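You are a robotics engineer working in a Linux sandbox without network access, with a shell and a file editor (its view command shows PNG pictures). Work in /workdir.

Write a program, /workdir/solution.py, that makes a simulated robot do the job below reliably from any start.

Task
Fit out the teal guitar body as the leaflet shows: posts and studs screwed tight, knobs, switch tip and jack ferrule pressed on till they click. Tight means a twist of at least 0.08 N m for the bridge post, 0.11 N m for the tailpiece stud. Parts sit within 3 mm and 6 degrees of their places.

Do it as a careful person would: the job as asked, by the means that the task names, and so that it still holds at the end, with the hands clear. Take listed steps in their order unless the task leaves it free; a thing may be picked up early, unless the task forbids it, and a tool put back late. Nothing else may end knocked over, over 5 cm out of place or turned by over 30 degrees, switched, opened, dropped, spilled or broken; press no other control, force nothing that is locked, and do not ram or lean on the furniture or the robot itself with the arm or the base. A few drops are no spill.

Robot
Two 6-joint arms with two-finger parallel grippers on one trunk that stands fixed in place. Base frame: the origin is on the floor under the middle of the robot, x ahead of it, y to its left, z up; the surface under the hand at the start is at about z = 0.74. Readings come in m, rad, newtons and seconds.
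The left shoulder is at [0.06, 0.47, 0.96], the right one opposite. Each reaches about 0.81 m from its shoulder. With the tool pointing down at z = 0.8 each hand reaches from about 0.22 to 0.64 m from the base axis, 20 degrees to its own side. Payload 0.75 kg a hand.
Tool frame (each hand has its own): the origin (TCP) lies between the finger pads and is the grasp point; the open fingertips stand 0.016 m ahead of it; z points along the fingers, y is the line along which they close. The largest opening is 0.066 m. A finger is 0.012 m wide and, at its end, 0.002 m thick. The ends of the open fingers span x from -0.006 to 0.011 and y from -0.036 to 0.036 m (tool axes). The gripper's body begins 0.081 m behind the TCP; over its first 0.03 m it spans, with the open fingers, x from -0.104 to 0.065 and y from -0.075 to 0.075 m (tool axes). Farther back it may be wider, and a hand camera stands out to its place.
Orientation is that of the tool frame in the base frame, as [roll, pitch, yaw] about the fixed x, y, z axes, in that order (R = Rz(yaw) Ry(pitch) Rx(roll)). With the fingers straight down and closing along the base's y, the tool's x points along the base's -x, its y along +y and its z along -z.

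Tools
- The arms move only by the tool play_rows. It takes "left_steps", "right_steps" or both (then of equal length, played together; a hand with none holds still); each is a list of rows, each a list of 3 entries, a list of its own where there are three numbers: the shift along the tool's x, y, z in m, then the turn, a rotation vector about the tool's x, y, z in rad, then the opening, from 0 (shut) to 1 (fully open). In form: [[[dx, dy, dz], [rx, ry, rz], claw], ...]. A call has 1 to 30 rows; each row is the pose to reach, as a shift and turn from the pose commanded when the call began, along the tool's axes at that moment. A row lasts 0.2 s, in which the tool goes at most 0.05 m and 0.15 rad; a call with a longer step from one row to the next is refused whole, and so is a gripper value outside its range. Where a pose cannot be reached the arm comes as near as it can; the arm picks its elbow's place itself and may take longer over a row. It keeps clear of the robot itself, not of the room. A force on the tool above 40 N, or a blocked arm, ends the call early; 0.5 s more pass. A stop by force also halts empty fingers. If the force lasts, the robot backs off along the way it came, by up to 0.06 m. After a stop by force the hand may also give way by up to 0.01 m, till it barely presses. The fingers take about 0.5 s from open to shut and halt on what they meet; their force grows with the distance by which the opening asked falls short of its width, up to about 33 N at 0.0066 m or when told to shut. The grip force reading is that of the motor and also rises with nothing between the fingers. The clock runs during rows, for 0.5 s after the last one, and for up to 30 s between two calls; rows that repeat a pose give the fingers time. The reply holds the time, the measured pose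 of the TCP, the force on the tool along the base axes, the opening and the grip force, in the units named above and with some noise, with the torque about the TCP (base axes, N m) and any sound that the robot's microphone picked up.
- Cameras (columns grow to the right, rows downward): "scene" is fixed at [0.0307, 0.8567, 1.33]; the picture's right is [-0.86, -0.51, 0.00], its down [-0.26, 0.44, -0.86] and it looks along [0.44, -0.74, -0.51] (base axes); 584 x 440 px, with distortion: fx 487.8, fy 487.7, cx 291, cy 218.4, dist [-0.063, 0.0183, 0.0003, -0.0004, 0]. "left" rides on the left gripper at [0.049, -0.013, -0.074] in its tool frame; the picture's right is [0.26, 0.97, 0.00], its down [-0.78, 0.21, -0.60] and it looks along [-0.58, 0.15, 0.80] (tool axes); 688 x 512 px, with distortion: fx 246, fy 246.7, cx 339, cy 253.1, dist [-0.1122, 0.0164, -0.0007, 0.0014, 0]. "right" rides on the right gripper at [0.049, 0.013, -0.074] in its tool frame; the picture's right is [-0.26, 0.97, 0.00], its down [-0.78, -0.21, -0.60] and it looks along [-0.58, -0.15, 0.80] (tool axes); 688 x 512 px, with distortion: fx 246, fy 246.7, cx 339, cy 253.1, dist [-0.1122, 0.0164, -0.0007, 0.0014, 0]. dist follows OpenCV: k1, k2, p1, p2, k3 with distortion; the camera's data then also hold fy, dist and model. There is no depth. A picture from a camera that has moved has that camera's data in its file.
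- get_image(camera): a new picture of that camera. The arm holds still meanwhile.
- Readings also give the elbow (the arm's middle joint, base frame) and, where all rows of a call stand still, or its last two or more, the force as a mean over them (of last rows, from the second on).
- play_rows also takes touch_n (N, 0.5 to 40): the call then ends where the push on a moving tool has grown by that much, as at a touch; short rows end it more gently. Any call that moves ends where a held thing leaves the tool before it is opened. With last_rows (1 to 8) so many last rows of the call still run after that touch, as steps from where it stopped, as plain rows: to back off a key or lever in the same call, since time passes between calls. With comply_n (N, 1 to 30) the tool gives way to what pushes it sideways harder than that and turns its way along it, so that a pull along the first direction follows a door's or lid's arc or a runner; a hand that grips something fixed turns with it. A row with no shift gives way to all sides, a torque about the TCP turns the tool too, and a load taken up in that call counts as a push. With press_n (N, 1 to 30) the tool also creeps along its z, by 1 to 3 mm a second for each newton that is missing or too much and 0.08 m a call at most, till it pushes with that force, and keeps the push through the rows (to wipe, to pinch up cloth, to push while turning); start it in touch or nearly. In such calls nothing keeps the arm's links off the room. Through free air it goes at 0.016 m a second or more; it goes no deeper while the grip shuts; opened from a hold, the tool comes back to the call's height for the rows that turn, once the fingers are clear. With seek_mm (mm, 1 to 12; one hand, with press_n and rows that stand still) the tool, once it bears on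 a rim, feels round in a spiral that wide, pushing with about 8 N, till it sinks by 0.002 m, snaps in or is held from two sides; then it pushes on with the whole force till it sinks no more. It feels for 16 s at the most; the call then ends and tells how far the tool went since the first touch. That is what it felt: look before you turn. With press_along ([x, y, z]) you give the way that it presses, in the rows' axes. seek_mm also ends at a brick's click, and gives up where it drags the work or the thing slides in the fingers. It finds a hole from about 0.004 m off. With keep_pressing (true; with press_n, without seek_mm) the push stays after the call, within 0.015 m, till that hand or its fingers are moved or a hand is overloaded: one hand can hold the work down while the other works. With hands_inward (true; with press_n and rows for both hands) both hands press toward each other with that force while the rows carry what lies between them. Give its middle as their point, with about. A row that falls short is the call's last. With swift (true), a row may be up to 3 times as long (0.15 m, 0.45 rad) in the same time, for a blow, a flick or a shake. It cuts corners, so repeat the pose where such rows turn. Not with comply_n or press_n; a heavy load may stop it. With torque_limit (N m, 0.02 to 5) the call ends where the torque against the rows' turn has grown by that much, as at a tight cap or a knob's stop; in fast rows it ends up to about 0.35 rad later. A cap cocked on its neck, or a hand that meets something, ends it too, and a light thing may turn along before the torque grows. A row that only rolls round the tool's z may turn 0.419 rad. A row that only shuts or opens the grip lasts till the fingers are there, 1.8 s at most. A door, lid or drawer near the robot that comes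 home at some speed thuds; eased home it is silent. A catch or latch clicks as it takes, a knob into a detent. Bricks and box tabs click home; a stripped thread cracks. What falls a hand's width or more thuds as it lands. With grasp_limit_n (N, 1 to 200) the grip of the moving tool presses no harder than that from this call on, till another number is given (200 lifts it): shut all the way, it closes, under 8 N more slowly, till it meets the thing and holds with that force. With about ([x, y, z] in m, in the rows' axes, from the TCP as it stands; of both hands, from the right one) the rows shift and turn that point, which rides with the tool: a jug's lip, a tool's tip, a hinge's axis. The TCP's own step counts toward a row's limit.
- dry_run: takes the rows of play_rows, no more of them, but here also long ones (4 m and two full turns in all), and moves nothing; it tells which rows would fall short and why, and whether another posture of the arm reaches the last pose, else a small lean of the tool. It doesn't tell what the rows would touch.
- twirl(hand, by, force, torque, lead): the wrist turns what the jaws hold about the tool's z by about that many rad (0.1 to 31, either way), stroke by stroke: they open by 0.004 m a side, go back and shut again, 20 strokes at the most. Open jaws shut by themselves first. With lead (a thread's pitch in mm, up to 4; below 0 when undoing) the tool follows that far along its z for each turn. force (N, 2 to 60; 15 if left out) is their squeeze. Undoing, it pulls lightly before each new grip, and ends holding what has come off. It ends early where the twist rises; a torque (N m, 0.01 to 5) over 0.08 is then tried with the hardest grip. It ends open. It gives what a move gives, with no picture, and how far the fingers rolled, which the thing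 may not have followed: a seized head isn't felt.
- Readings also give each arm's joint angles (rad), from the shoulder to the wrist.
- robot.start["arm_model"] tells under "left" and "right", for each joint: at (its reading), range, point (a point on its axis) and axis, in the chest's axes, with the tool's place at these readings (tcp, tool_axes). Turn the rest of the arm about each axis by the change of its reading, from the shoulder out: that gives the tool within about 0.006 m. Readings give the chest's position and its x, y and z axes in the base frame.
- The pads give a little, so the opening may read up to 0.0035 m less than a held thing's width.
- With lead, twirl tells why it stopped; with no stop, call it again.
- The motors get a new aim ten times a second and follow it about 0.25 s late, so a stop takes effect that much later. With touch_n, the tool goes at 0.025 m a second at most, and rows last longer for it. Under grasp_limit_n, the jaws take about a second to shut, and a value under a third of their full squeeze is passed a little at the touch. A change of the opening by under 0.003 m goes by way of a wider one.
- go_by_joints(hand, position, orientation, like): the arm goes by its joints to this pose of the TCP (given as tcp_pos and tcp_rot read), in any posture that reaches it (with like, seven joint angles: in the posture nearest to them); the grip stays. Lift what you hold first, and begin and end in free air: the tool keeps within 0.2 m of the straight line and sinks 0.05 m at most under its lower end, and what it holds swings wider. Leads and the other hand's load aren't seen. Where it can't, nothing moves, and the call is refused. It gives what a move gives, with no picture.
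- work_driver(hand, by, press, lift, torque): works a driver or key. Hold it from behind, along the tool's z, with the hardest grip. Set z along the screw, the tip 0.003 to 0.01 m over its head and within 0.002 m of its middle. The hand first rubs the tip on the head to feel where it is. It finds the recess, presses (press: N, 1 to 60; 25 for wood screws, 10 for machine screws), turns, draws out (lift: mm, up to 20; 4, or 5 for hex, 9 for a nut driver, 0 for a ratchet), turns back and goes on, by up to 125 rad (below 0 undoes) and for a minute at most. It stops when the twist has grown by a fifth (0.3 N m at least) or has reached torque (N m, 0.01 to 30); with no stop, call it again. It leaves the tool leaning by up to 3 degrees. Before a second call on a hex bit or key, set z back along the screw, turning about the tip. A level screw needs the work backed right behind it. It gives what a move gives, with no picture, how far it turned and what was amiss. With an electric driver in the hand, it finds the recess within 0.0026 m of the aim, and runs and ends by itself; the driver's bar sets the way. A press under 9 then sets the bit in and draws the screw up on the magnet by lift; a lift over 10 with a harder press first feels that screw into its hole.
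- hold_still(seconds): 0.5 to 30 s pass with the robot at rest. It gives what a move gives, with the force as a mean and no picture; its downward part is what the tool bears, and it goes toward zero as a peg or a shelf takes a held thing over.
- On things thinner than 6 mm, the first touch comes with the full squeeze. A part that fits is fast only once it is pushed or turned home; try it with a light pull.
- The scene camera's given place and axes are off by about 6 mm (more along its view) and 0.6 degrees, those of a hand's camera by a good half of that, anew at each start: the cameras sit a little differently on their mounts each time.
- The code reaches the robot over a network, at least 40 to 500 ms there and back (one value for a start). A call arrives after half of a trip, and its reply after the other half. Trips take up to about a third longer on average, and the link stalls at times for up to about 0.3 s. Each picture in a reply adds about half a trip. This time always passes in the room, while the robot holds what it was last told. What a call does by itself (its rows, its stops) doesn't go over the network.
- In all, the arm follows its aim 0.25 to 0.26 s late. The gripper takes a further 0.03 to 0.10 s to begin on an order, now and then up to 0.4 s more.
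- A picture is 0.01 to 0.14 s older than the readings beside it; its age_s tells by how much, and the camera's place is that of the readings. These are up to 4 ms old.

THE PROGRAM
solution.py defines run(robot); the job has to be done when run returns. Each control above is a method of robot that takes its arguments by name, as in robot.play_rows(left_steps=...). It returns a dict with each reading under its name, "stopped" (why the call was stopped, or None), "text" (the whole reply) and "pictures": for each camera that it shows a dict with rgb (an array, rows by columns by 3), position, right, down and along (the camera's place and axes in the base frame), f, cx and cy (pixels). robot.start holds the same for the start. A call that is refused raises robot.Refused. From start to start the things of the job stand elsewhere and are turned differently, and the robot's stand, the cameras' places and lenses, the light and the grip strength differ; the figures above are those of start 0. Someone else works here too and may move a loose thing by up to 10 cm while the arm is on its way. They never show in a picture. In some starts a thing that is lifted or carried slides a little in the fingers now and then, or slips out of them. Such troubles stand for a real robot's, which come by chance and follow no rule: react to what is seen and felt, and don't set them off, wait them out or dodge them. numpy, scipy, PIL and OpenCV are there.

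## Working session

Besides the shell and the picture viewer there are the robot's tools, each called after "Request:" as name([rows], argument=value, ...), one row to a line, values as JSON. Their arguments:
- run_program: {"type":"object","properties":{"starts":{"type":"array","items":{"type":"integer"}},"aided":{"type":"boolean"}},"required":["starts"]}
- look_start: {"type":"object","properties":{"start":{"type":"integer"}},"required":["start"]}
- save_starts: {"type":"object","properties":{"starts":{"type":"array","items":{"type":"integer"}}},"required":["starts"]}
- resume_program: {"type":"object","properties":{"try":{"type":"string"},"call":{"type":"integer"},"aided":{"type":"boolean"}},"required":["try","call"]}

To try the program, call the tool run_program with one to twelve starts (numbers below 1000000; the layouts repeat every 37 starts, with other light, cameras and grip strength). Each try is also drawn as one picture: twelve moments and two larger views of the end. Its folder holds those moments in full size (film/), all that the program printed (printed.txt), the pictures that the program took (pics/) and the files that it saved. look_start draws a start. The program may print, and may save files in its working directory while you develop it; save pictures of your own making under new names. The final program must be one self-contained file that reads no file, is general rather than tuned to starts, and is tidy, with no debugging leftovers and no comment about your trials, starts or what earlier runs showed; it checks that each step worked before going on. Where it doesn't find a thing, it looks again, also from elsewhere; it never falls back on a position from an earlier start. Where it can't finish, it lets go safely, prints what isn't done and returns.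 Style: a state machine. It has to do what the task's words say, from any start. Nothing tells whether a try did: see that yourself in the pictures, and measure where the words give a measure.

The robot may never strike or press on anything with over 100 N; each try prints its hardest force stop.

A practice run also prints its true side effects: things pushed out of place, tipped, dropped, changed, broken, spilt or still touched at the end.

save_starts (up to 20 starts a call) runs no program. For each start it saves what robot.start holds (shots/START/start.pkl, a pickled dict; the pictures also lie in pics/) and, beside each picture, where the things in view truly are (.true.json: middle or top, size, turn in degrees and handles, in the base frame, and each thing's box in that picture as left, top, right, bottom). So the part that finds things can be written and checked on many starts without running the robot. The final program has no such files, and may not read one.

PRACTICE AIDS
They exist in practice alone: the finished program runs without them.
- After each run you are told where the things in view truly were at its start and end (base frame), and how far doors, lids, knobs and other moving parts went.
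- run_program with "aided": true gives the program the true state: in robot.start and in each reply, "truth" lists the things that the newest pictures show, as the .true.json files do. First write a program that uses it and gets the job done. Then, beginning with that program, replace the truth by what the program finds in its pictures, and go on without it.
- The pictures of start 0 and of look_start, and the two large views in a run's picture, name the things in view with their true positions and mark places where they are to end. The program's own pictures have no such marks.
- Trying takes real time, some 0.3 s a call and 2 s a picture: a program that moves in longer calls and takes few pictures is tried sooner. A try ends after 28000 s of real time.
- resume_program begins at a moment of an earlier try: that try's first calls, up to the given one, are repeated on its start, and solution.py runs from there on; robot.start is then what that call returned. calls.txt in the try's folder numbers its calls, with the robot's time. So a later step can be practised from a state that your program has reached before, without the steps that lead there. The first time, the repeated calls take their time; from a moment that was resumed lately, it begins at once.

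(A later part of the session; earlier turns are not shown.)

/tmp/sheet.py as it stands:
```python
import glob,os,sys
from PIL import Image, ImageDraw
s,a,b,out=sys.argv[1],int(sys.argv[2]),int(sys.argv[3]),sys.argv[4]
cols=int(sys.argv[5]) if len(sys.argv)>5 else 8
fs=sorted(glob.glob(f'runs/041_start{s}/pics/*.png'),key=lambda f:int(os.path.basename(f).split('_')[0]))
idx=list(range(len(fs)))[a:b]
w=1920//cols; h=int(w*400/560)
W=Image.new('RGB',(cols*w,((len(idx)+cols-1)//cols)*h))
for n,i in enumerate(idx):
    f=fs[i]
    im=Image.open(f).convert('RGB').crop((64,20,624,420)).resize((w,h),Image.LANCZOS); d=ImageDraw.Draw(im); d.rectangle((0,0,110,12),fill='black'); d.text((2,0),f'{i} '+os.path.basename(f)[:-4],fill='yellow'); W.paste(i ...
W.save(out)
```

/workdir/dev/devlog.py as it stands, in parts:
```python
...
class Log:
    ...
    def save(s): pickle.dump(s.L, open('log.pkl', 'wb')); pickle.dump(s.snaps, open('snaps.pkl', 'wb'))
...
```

View /tmp/s0.png

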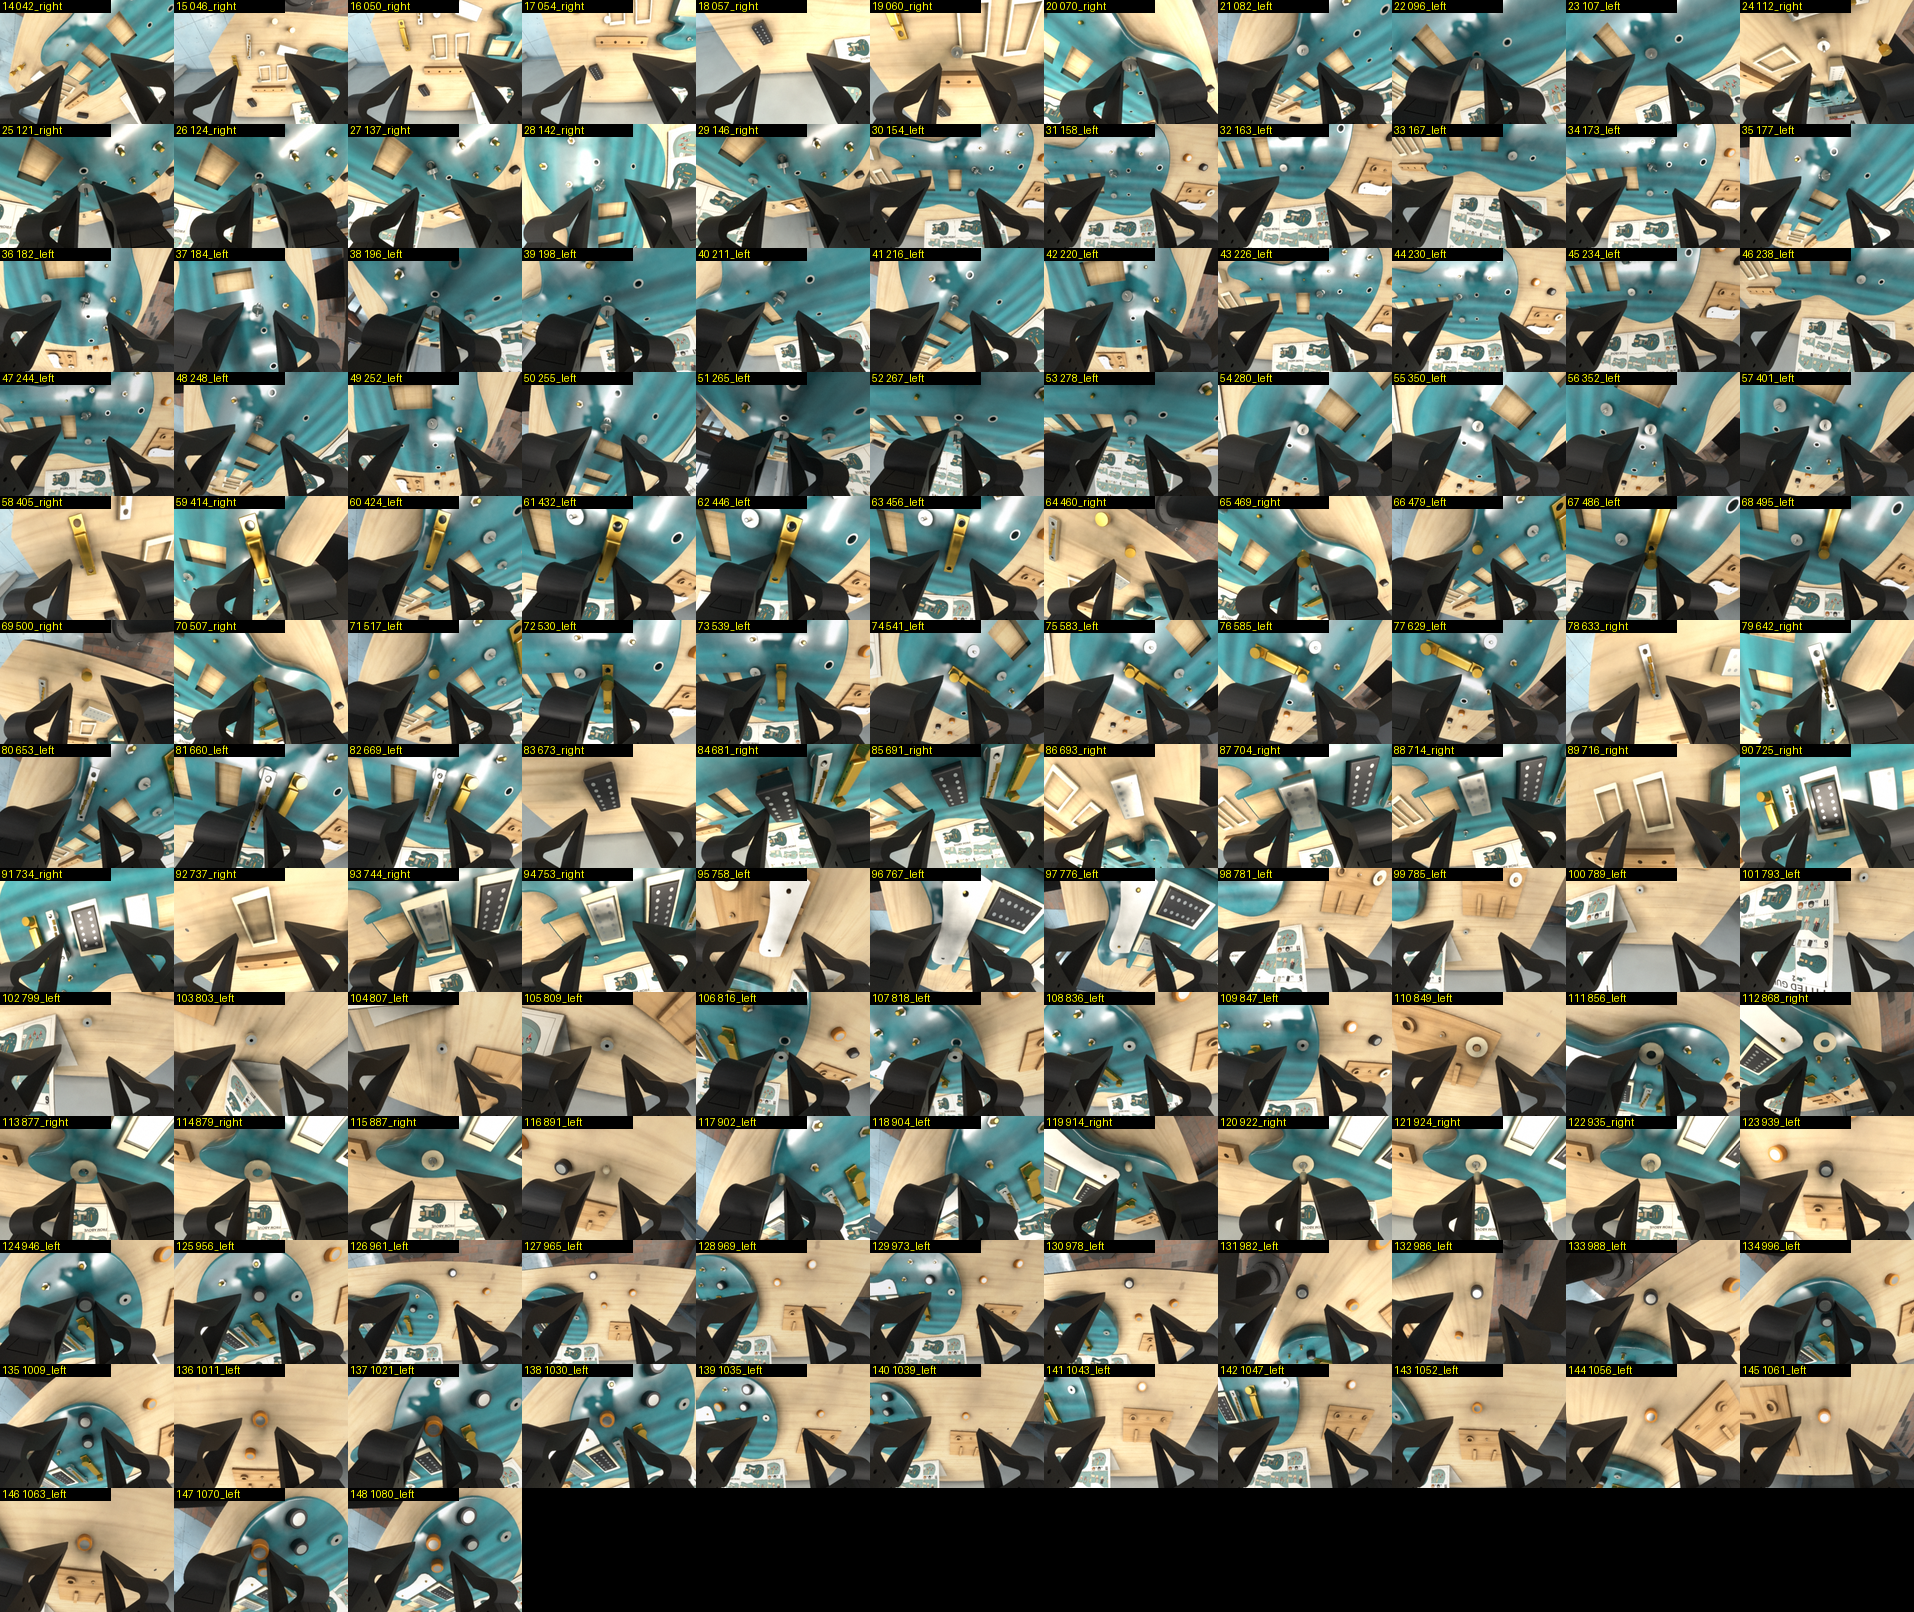

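View /tmp/s1.png

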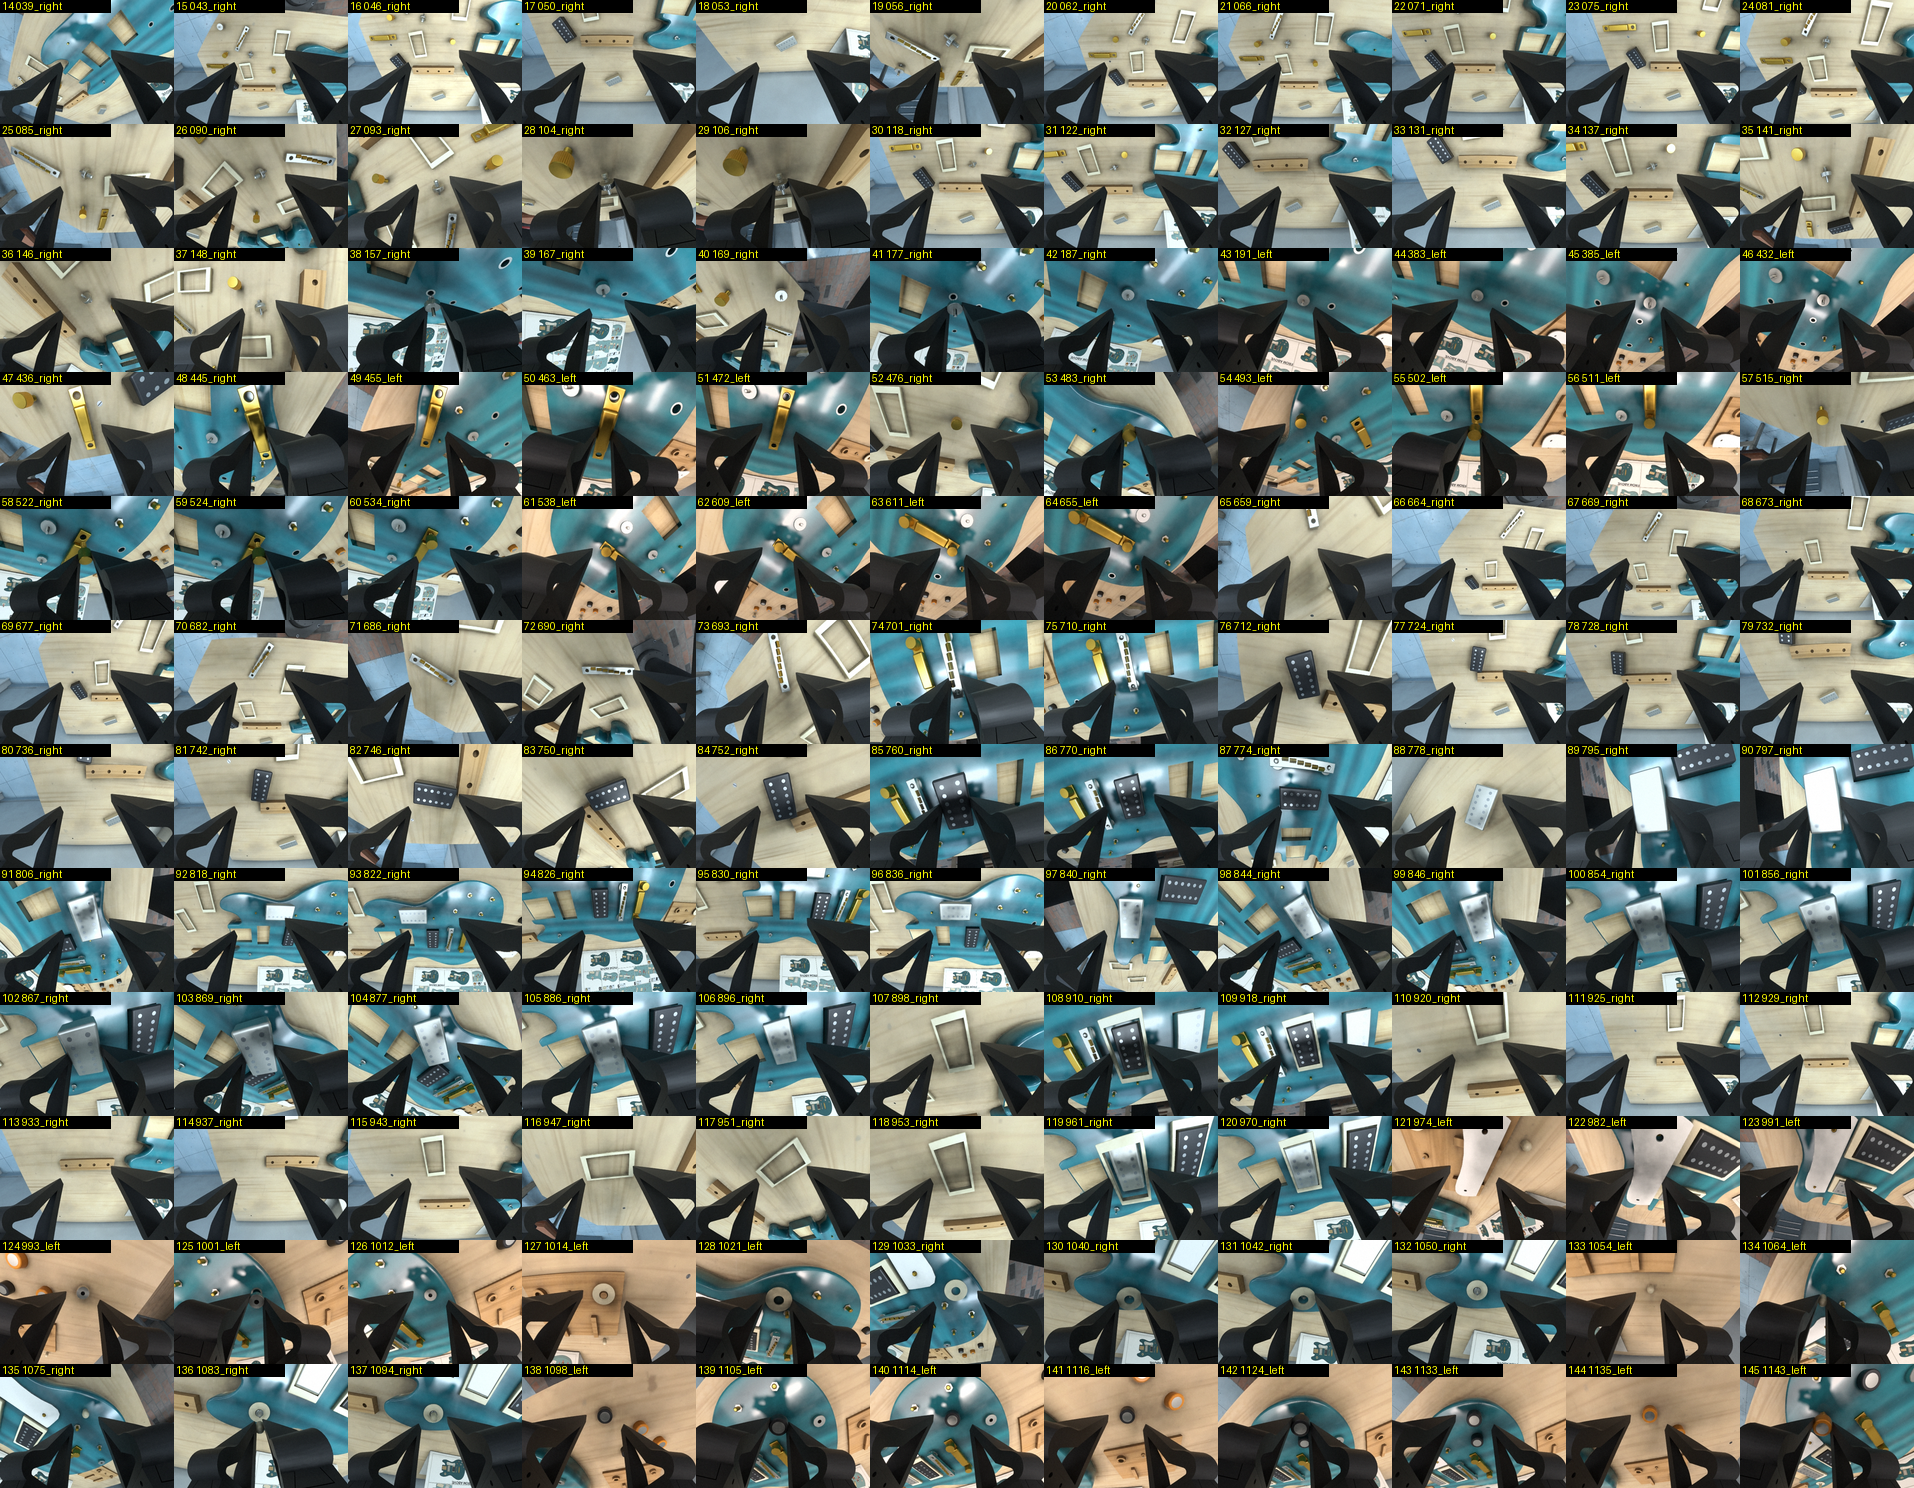

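View /tmp/s2.png

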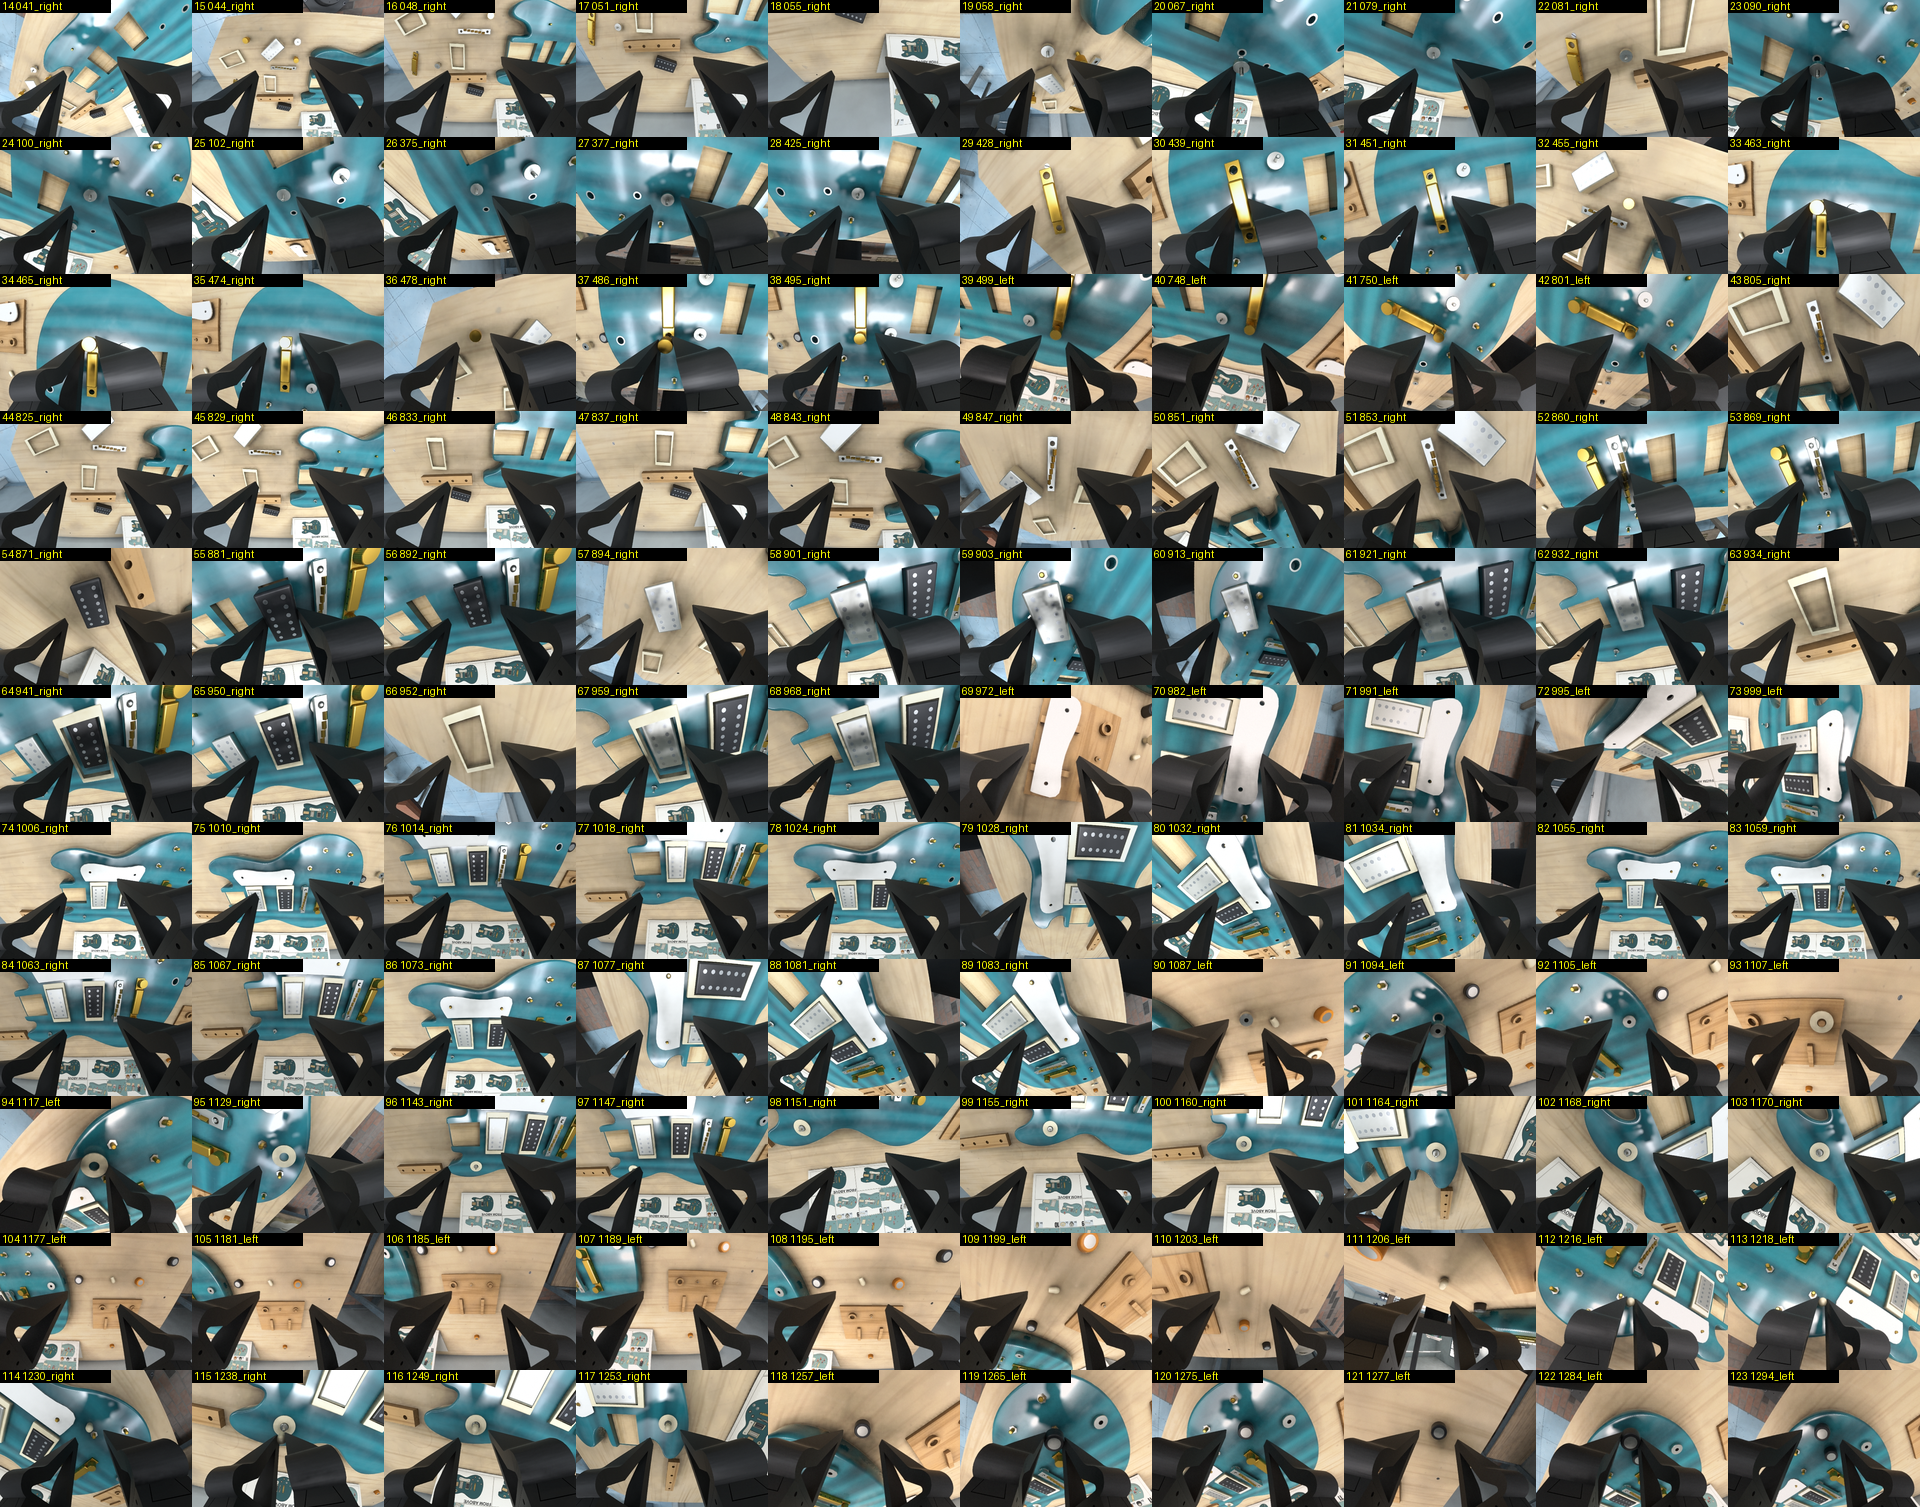

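View /tmp/s3.png

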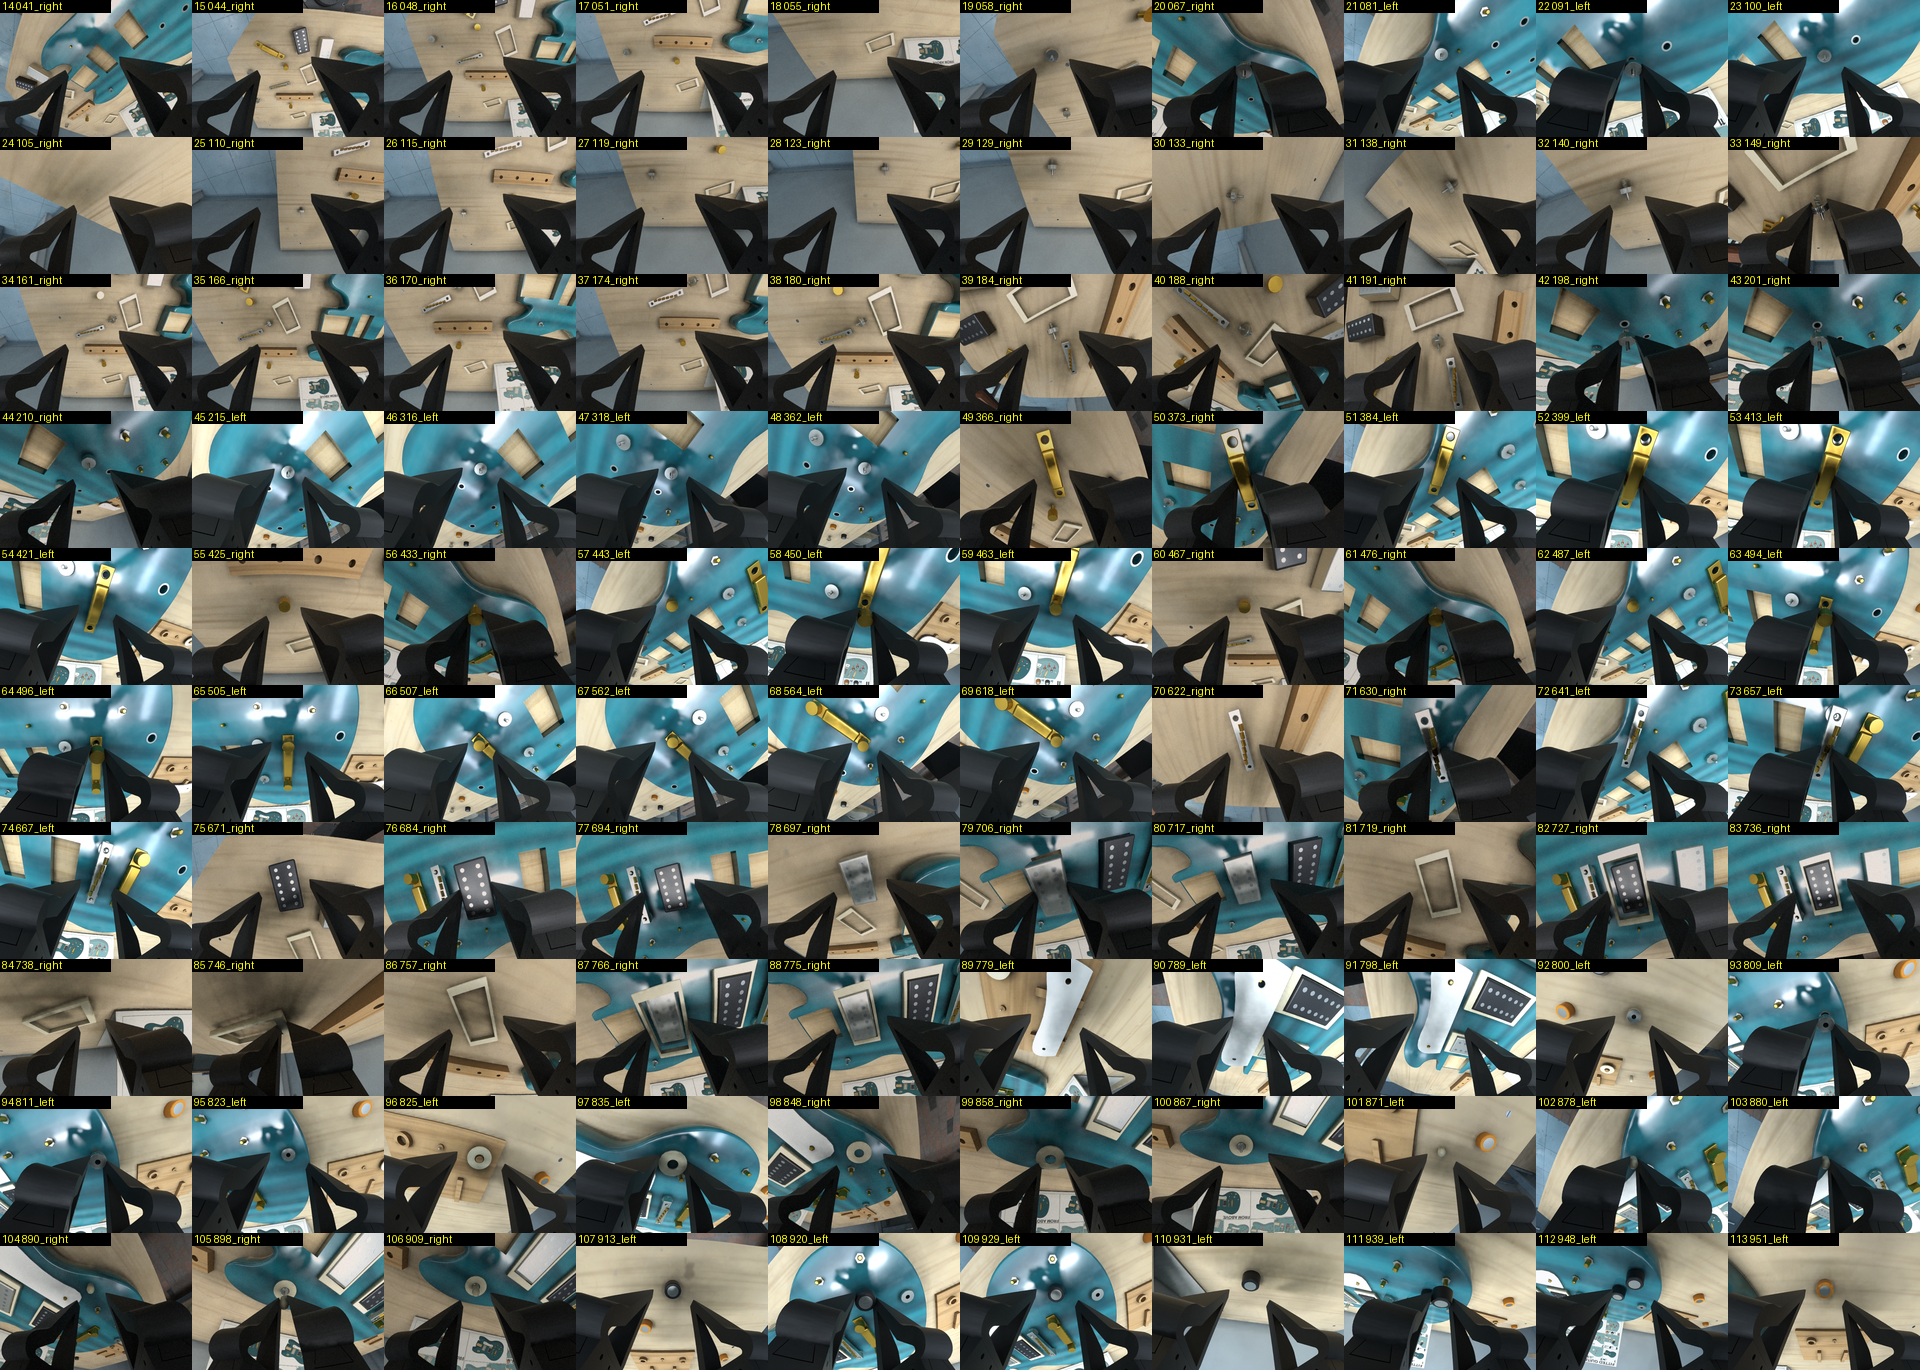

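View /tmp/s4.png

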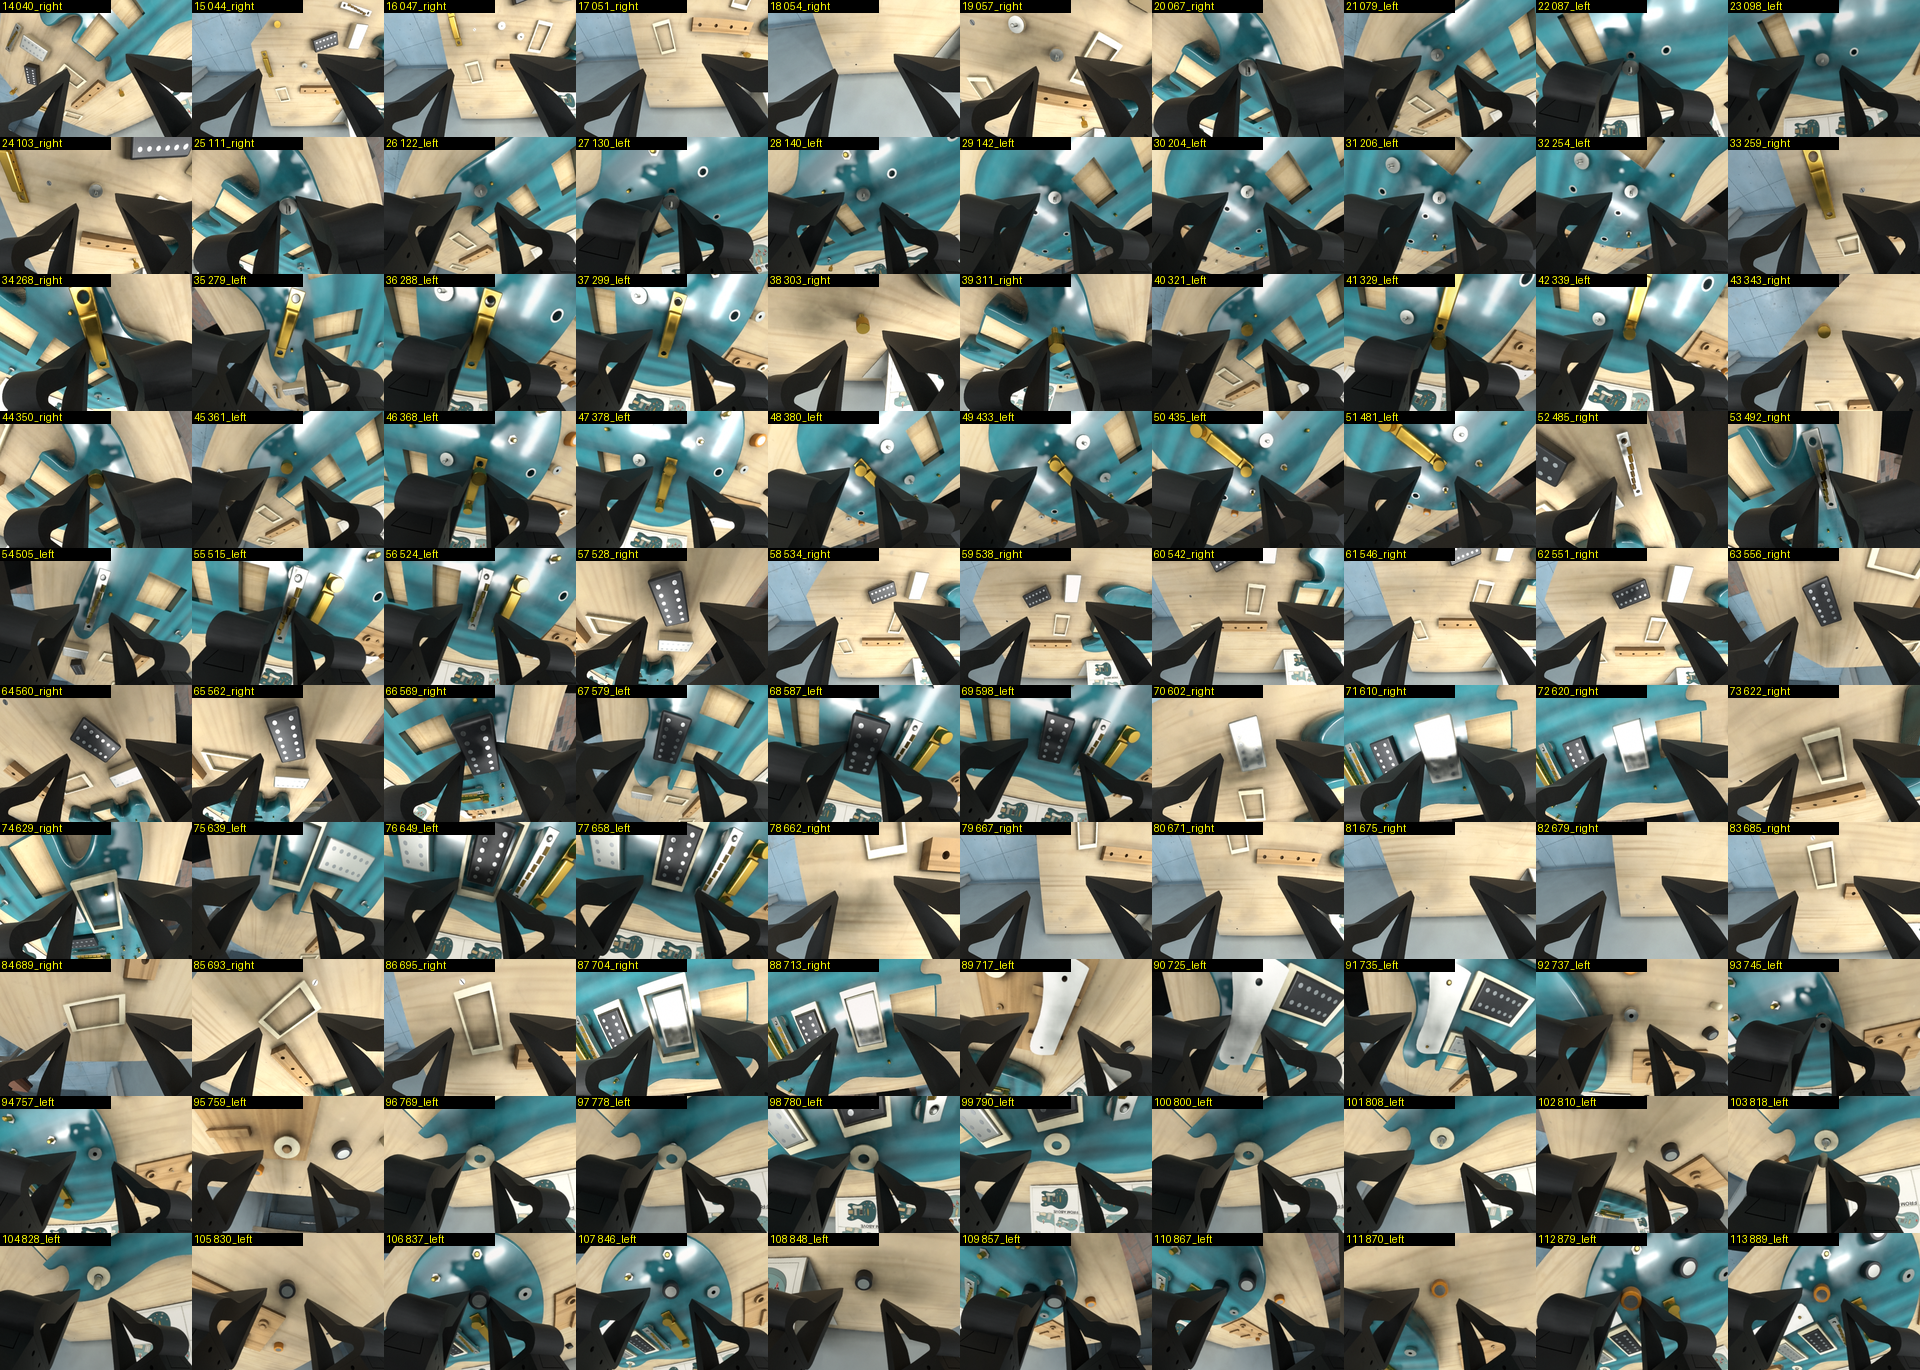

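```bash
cd /workdir; python3 - <<'E'
from PIL import Image, ImageDraw
fs=['991_left','1034_right','1083_right','1312_left','1129_right','1170_right','1253_right','1331_left','748_left']
W=Image.new('RGB',(3*640,3*476))
for n,f in enumerate(fs):
    im=Image.open(f'runs/041_start1015/pics/{f}.png').convert('RGB').resize((640,476),Image.LANCZOS); ImageDraw.Draw(im).text((4,4),f,fill='red'); W.paste(im,(n%3*640,n//3*476))
W.save('/tmp/a.png')
E
python3 /tmp/sheet.py 1000 18 98 /tmp/s0.png 10; python3 /tmp/sheet.py 1003 18 98 /tmp/s1.png 10; python3 /tmp/sheet.py 1009 18 105 /tmp/s2.png 10; python3 /tmp/sheet.py 1018 18 106 /tmp/s3.png 10; sed -n '/^class Screw/,/^class State/p' solution.py | head -120
```

```text
class Screw(Load):
    """A screw that stands in its bushing, and the hand that turns it by rolling its wrist."""

    BRISK, STEADY, SLOW = 0.41, 0.1, 0.025      # rad in a row

    def __init__(self, bench, part):
        self.thread, self.home, seat = part.step.thread, part.step.home, bench.body @ part.step.seat()
        self.level, self.opening = (part.pose - bench.body)[2, 3] / MM, self.thread.grip.width * MM + 8 * MM
        self.angle_left = 2 * np.pi * (self.level - self.home) / self.thread.pitch
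        self.stalls = self.balks = 0    # how often in a row it has stopped a hard stroke, and a light one at once
        pinch = apply(seat, np.array(self.thread.grip.point) * MM)
        arm, tool = bench.reach(pinch)
        tool = tool @ frame(-FINGERTIP * UP)
        rolls = np.arange(-2.7, 2.71, 0.05)
        tools = np.array([tool @ spun(roll) for roll in rolls - arm.joints(tool)[5]])
        points, relief = hand_points(self.opening), bench.relief(but=part)
        dips = pinch[2] - (tools[:, 2, :3] @ points.T + tools[:, 2, 3:]).min(1)
        fine = (abs(tools[:, 2, 1]) < 0.125) & (relief.cost(points, tools) < Route.HOPELESS)
        runs = np.flatnonzero(np.diff(np.r_[0, fine, 0])).reshape(-1, 2)
        first, last = max(runs, key=np.ptp, default=(40, 68))
        super().__init__(bench, arm, part, inverse(tools[first]) @ seat)
        self.target, self.on_axis = part.step.seat(0), self.hold
        self.span, self.dip = rolls[last - 1] - rolls[first], dips[first:last].max() / MM

    def centre(self):
        """Puts the open fingers round the screw, with the arm's weight off them."""
        room = min(self.level - self.home, 4) / 2
        height = self.level - room
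        for slack in (1, 1.3, 1.6, 2):
            if self.off_centre() < 1.5 * slack and -slack - room < self.height() - height < 1.6 * slack + room:
                return
            self.settle(height, 1.0, 0.6 + room, 1.4 + room)
            self.sink(height, -3)

    def stroke(self, angle, pace, squeeze, torque):
        """Turns the screw by an angle, or till it resists with the torque; tells whether it did.

        Only a plain roll can be brisk, but its axis runs near the edge of the pads, which would walk off
        a tight screw. A slow stroke therefore turns about the line from the wrist to the middle of the pads.
        """
        arm, brisk = self.arm, pace == self.BRISK
        slant = 0 if brisk else FINGER_OFFSET / (arm.linkage.HAND + FINGERTIP)
        self.hold, axis = twisted(self.on_axis, np.eye(6)[4] * slant, -arm.linkage.HAND * UP), rot_y(slant) @ UP
        self.centre()
        start = arm.joints()[5]
        stop = arm.roll(min(angle, self.span), axis, 0, pace, grasp_limit_n=squeeze, torque_limit=torque)
        resisted, turned, self.gap = "torque" in stop, arm.joints()[5] - start, arm.gap
        if not self.gripped():
            return False
        self.angle_left -= turned
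        self.level = self.home + max(0, self.angle_left) / (2 * np.pi) * self.thread.pitch
        self.part.pose = self.bench.body @ self.part.step.seat(self.level)
        self.roll_back(turned, axis, max(pace, 0.145))
        if pace == self.SLOW:
            self.stalls += resisted
        elif resisted and (turned < 0.55 and self.angle_left < 1.5 or self.overdue()):
            self.balks += 1
        else:
            self.stalls = self.balks = 0
        return resisted

    def roll_back(self, angle, axis, pace):
        """Opens and turns back. A leaning hand sags as it rolls, so it first rises clear of what lies below."""
        arm, opening = self.arm, self.opening
        if self.height() - 2 * self.dip < self.home - 1:
            opening += 4 * MM
            arm.grip(opening, grasp_limit_n=200)
            arm.rise(6 * MM, 6 * MM)
        arm.roll(-angle, axis, opening, pace, grasp_limit_n=200)

    def gripped(self):
        return abs(self.gap / MM - self.thread.grip.width) < 5

    def near_home(self):
        return self.angle_left < 4.5

    def overdue(self):
        """Whether the fingers have turned so far beyond the thread's end that they slip, or the screw spins idly."""
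        return self.angle_left < -9

    def tight(self):
        """A hard stroke between two that balk has slipped, and a hard grip slips only at more than the due twist."""
        return 3 * self.stalls + 2 * self.balks > 5


# ---------------------------------------------------------------- the job

class State(Enum):
```

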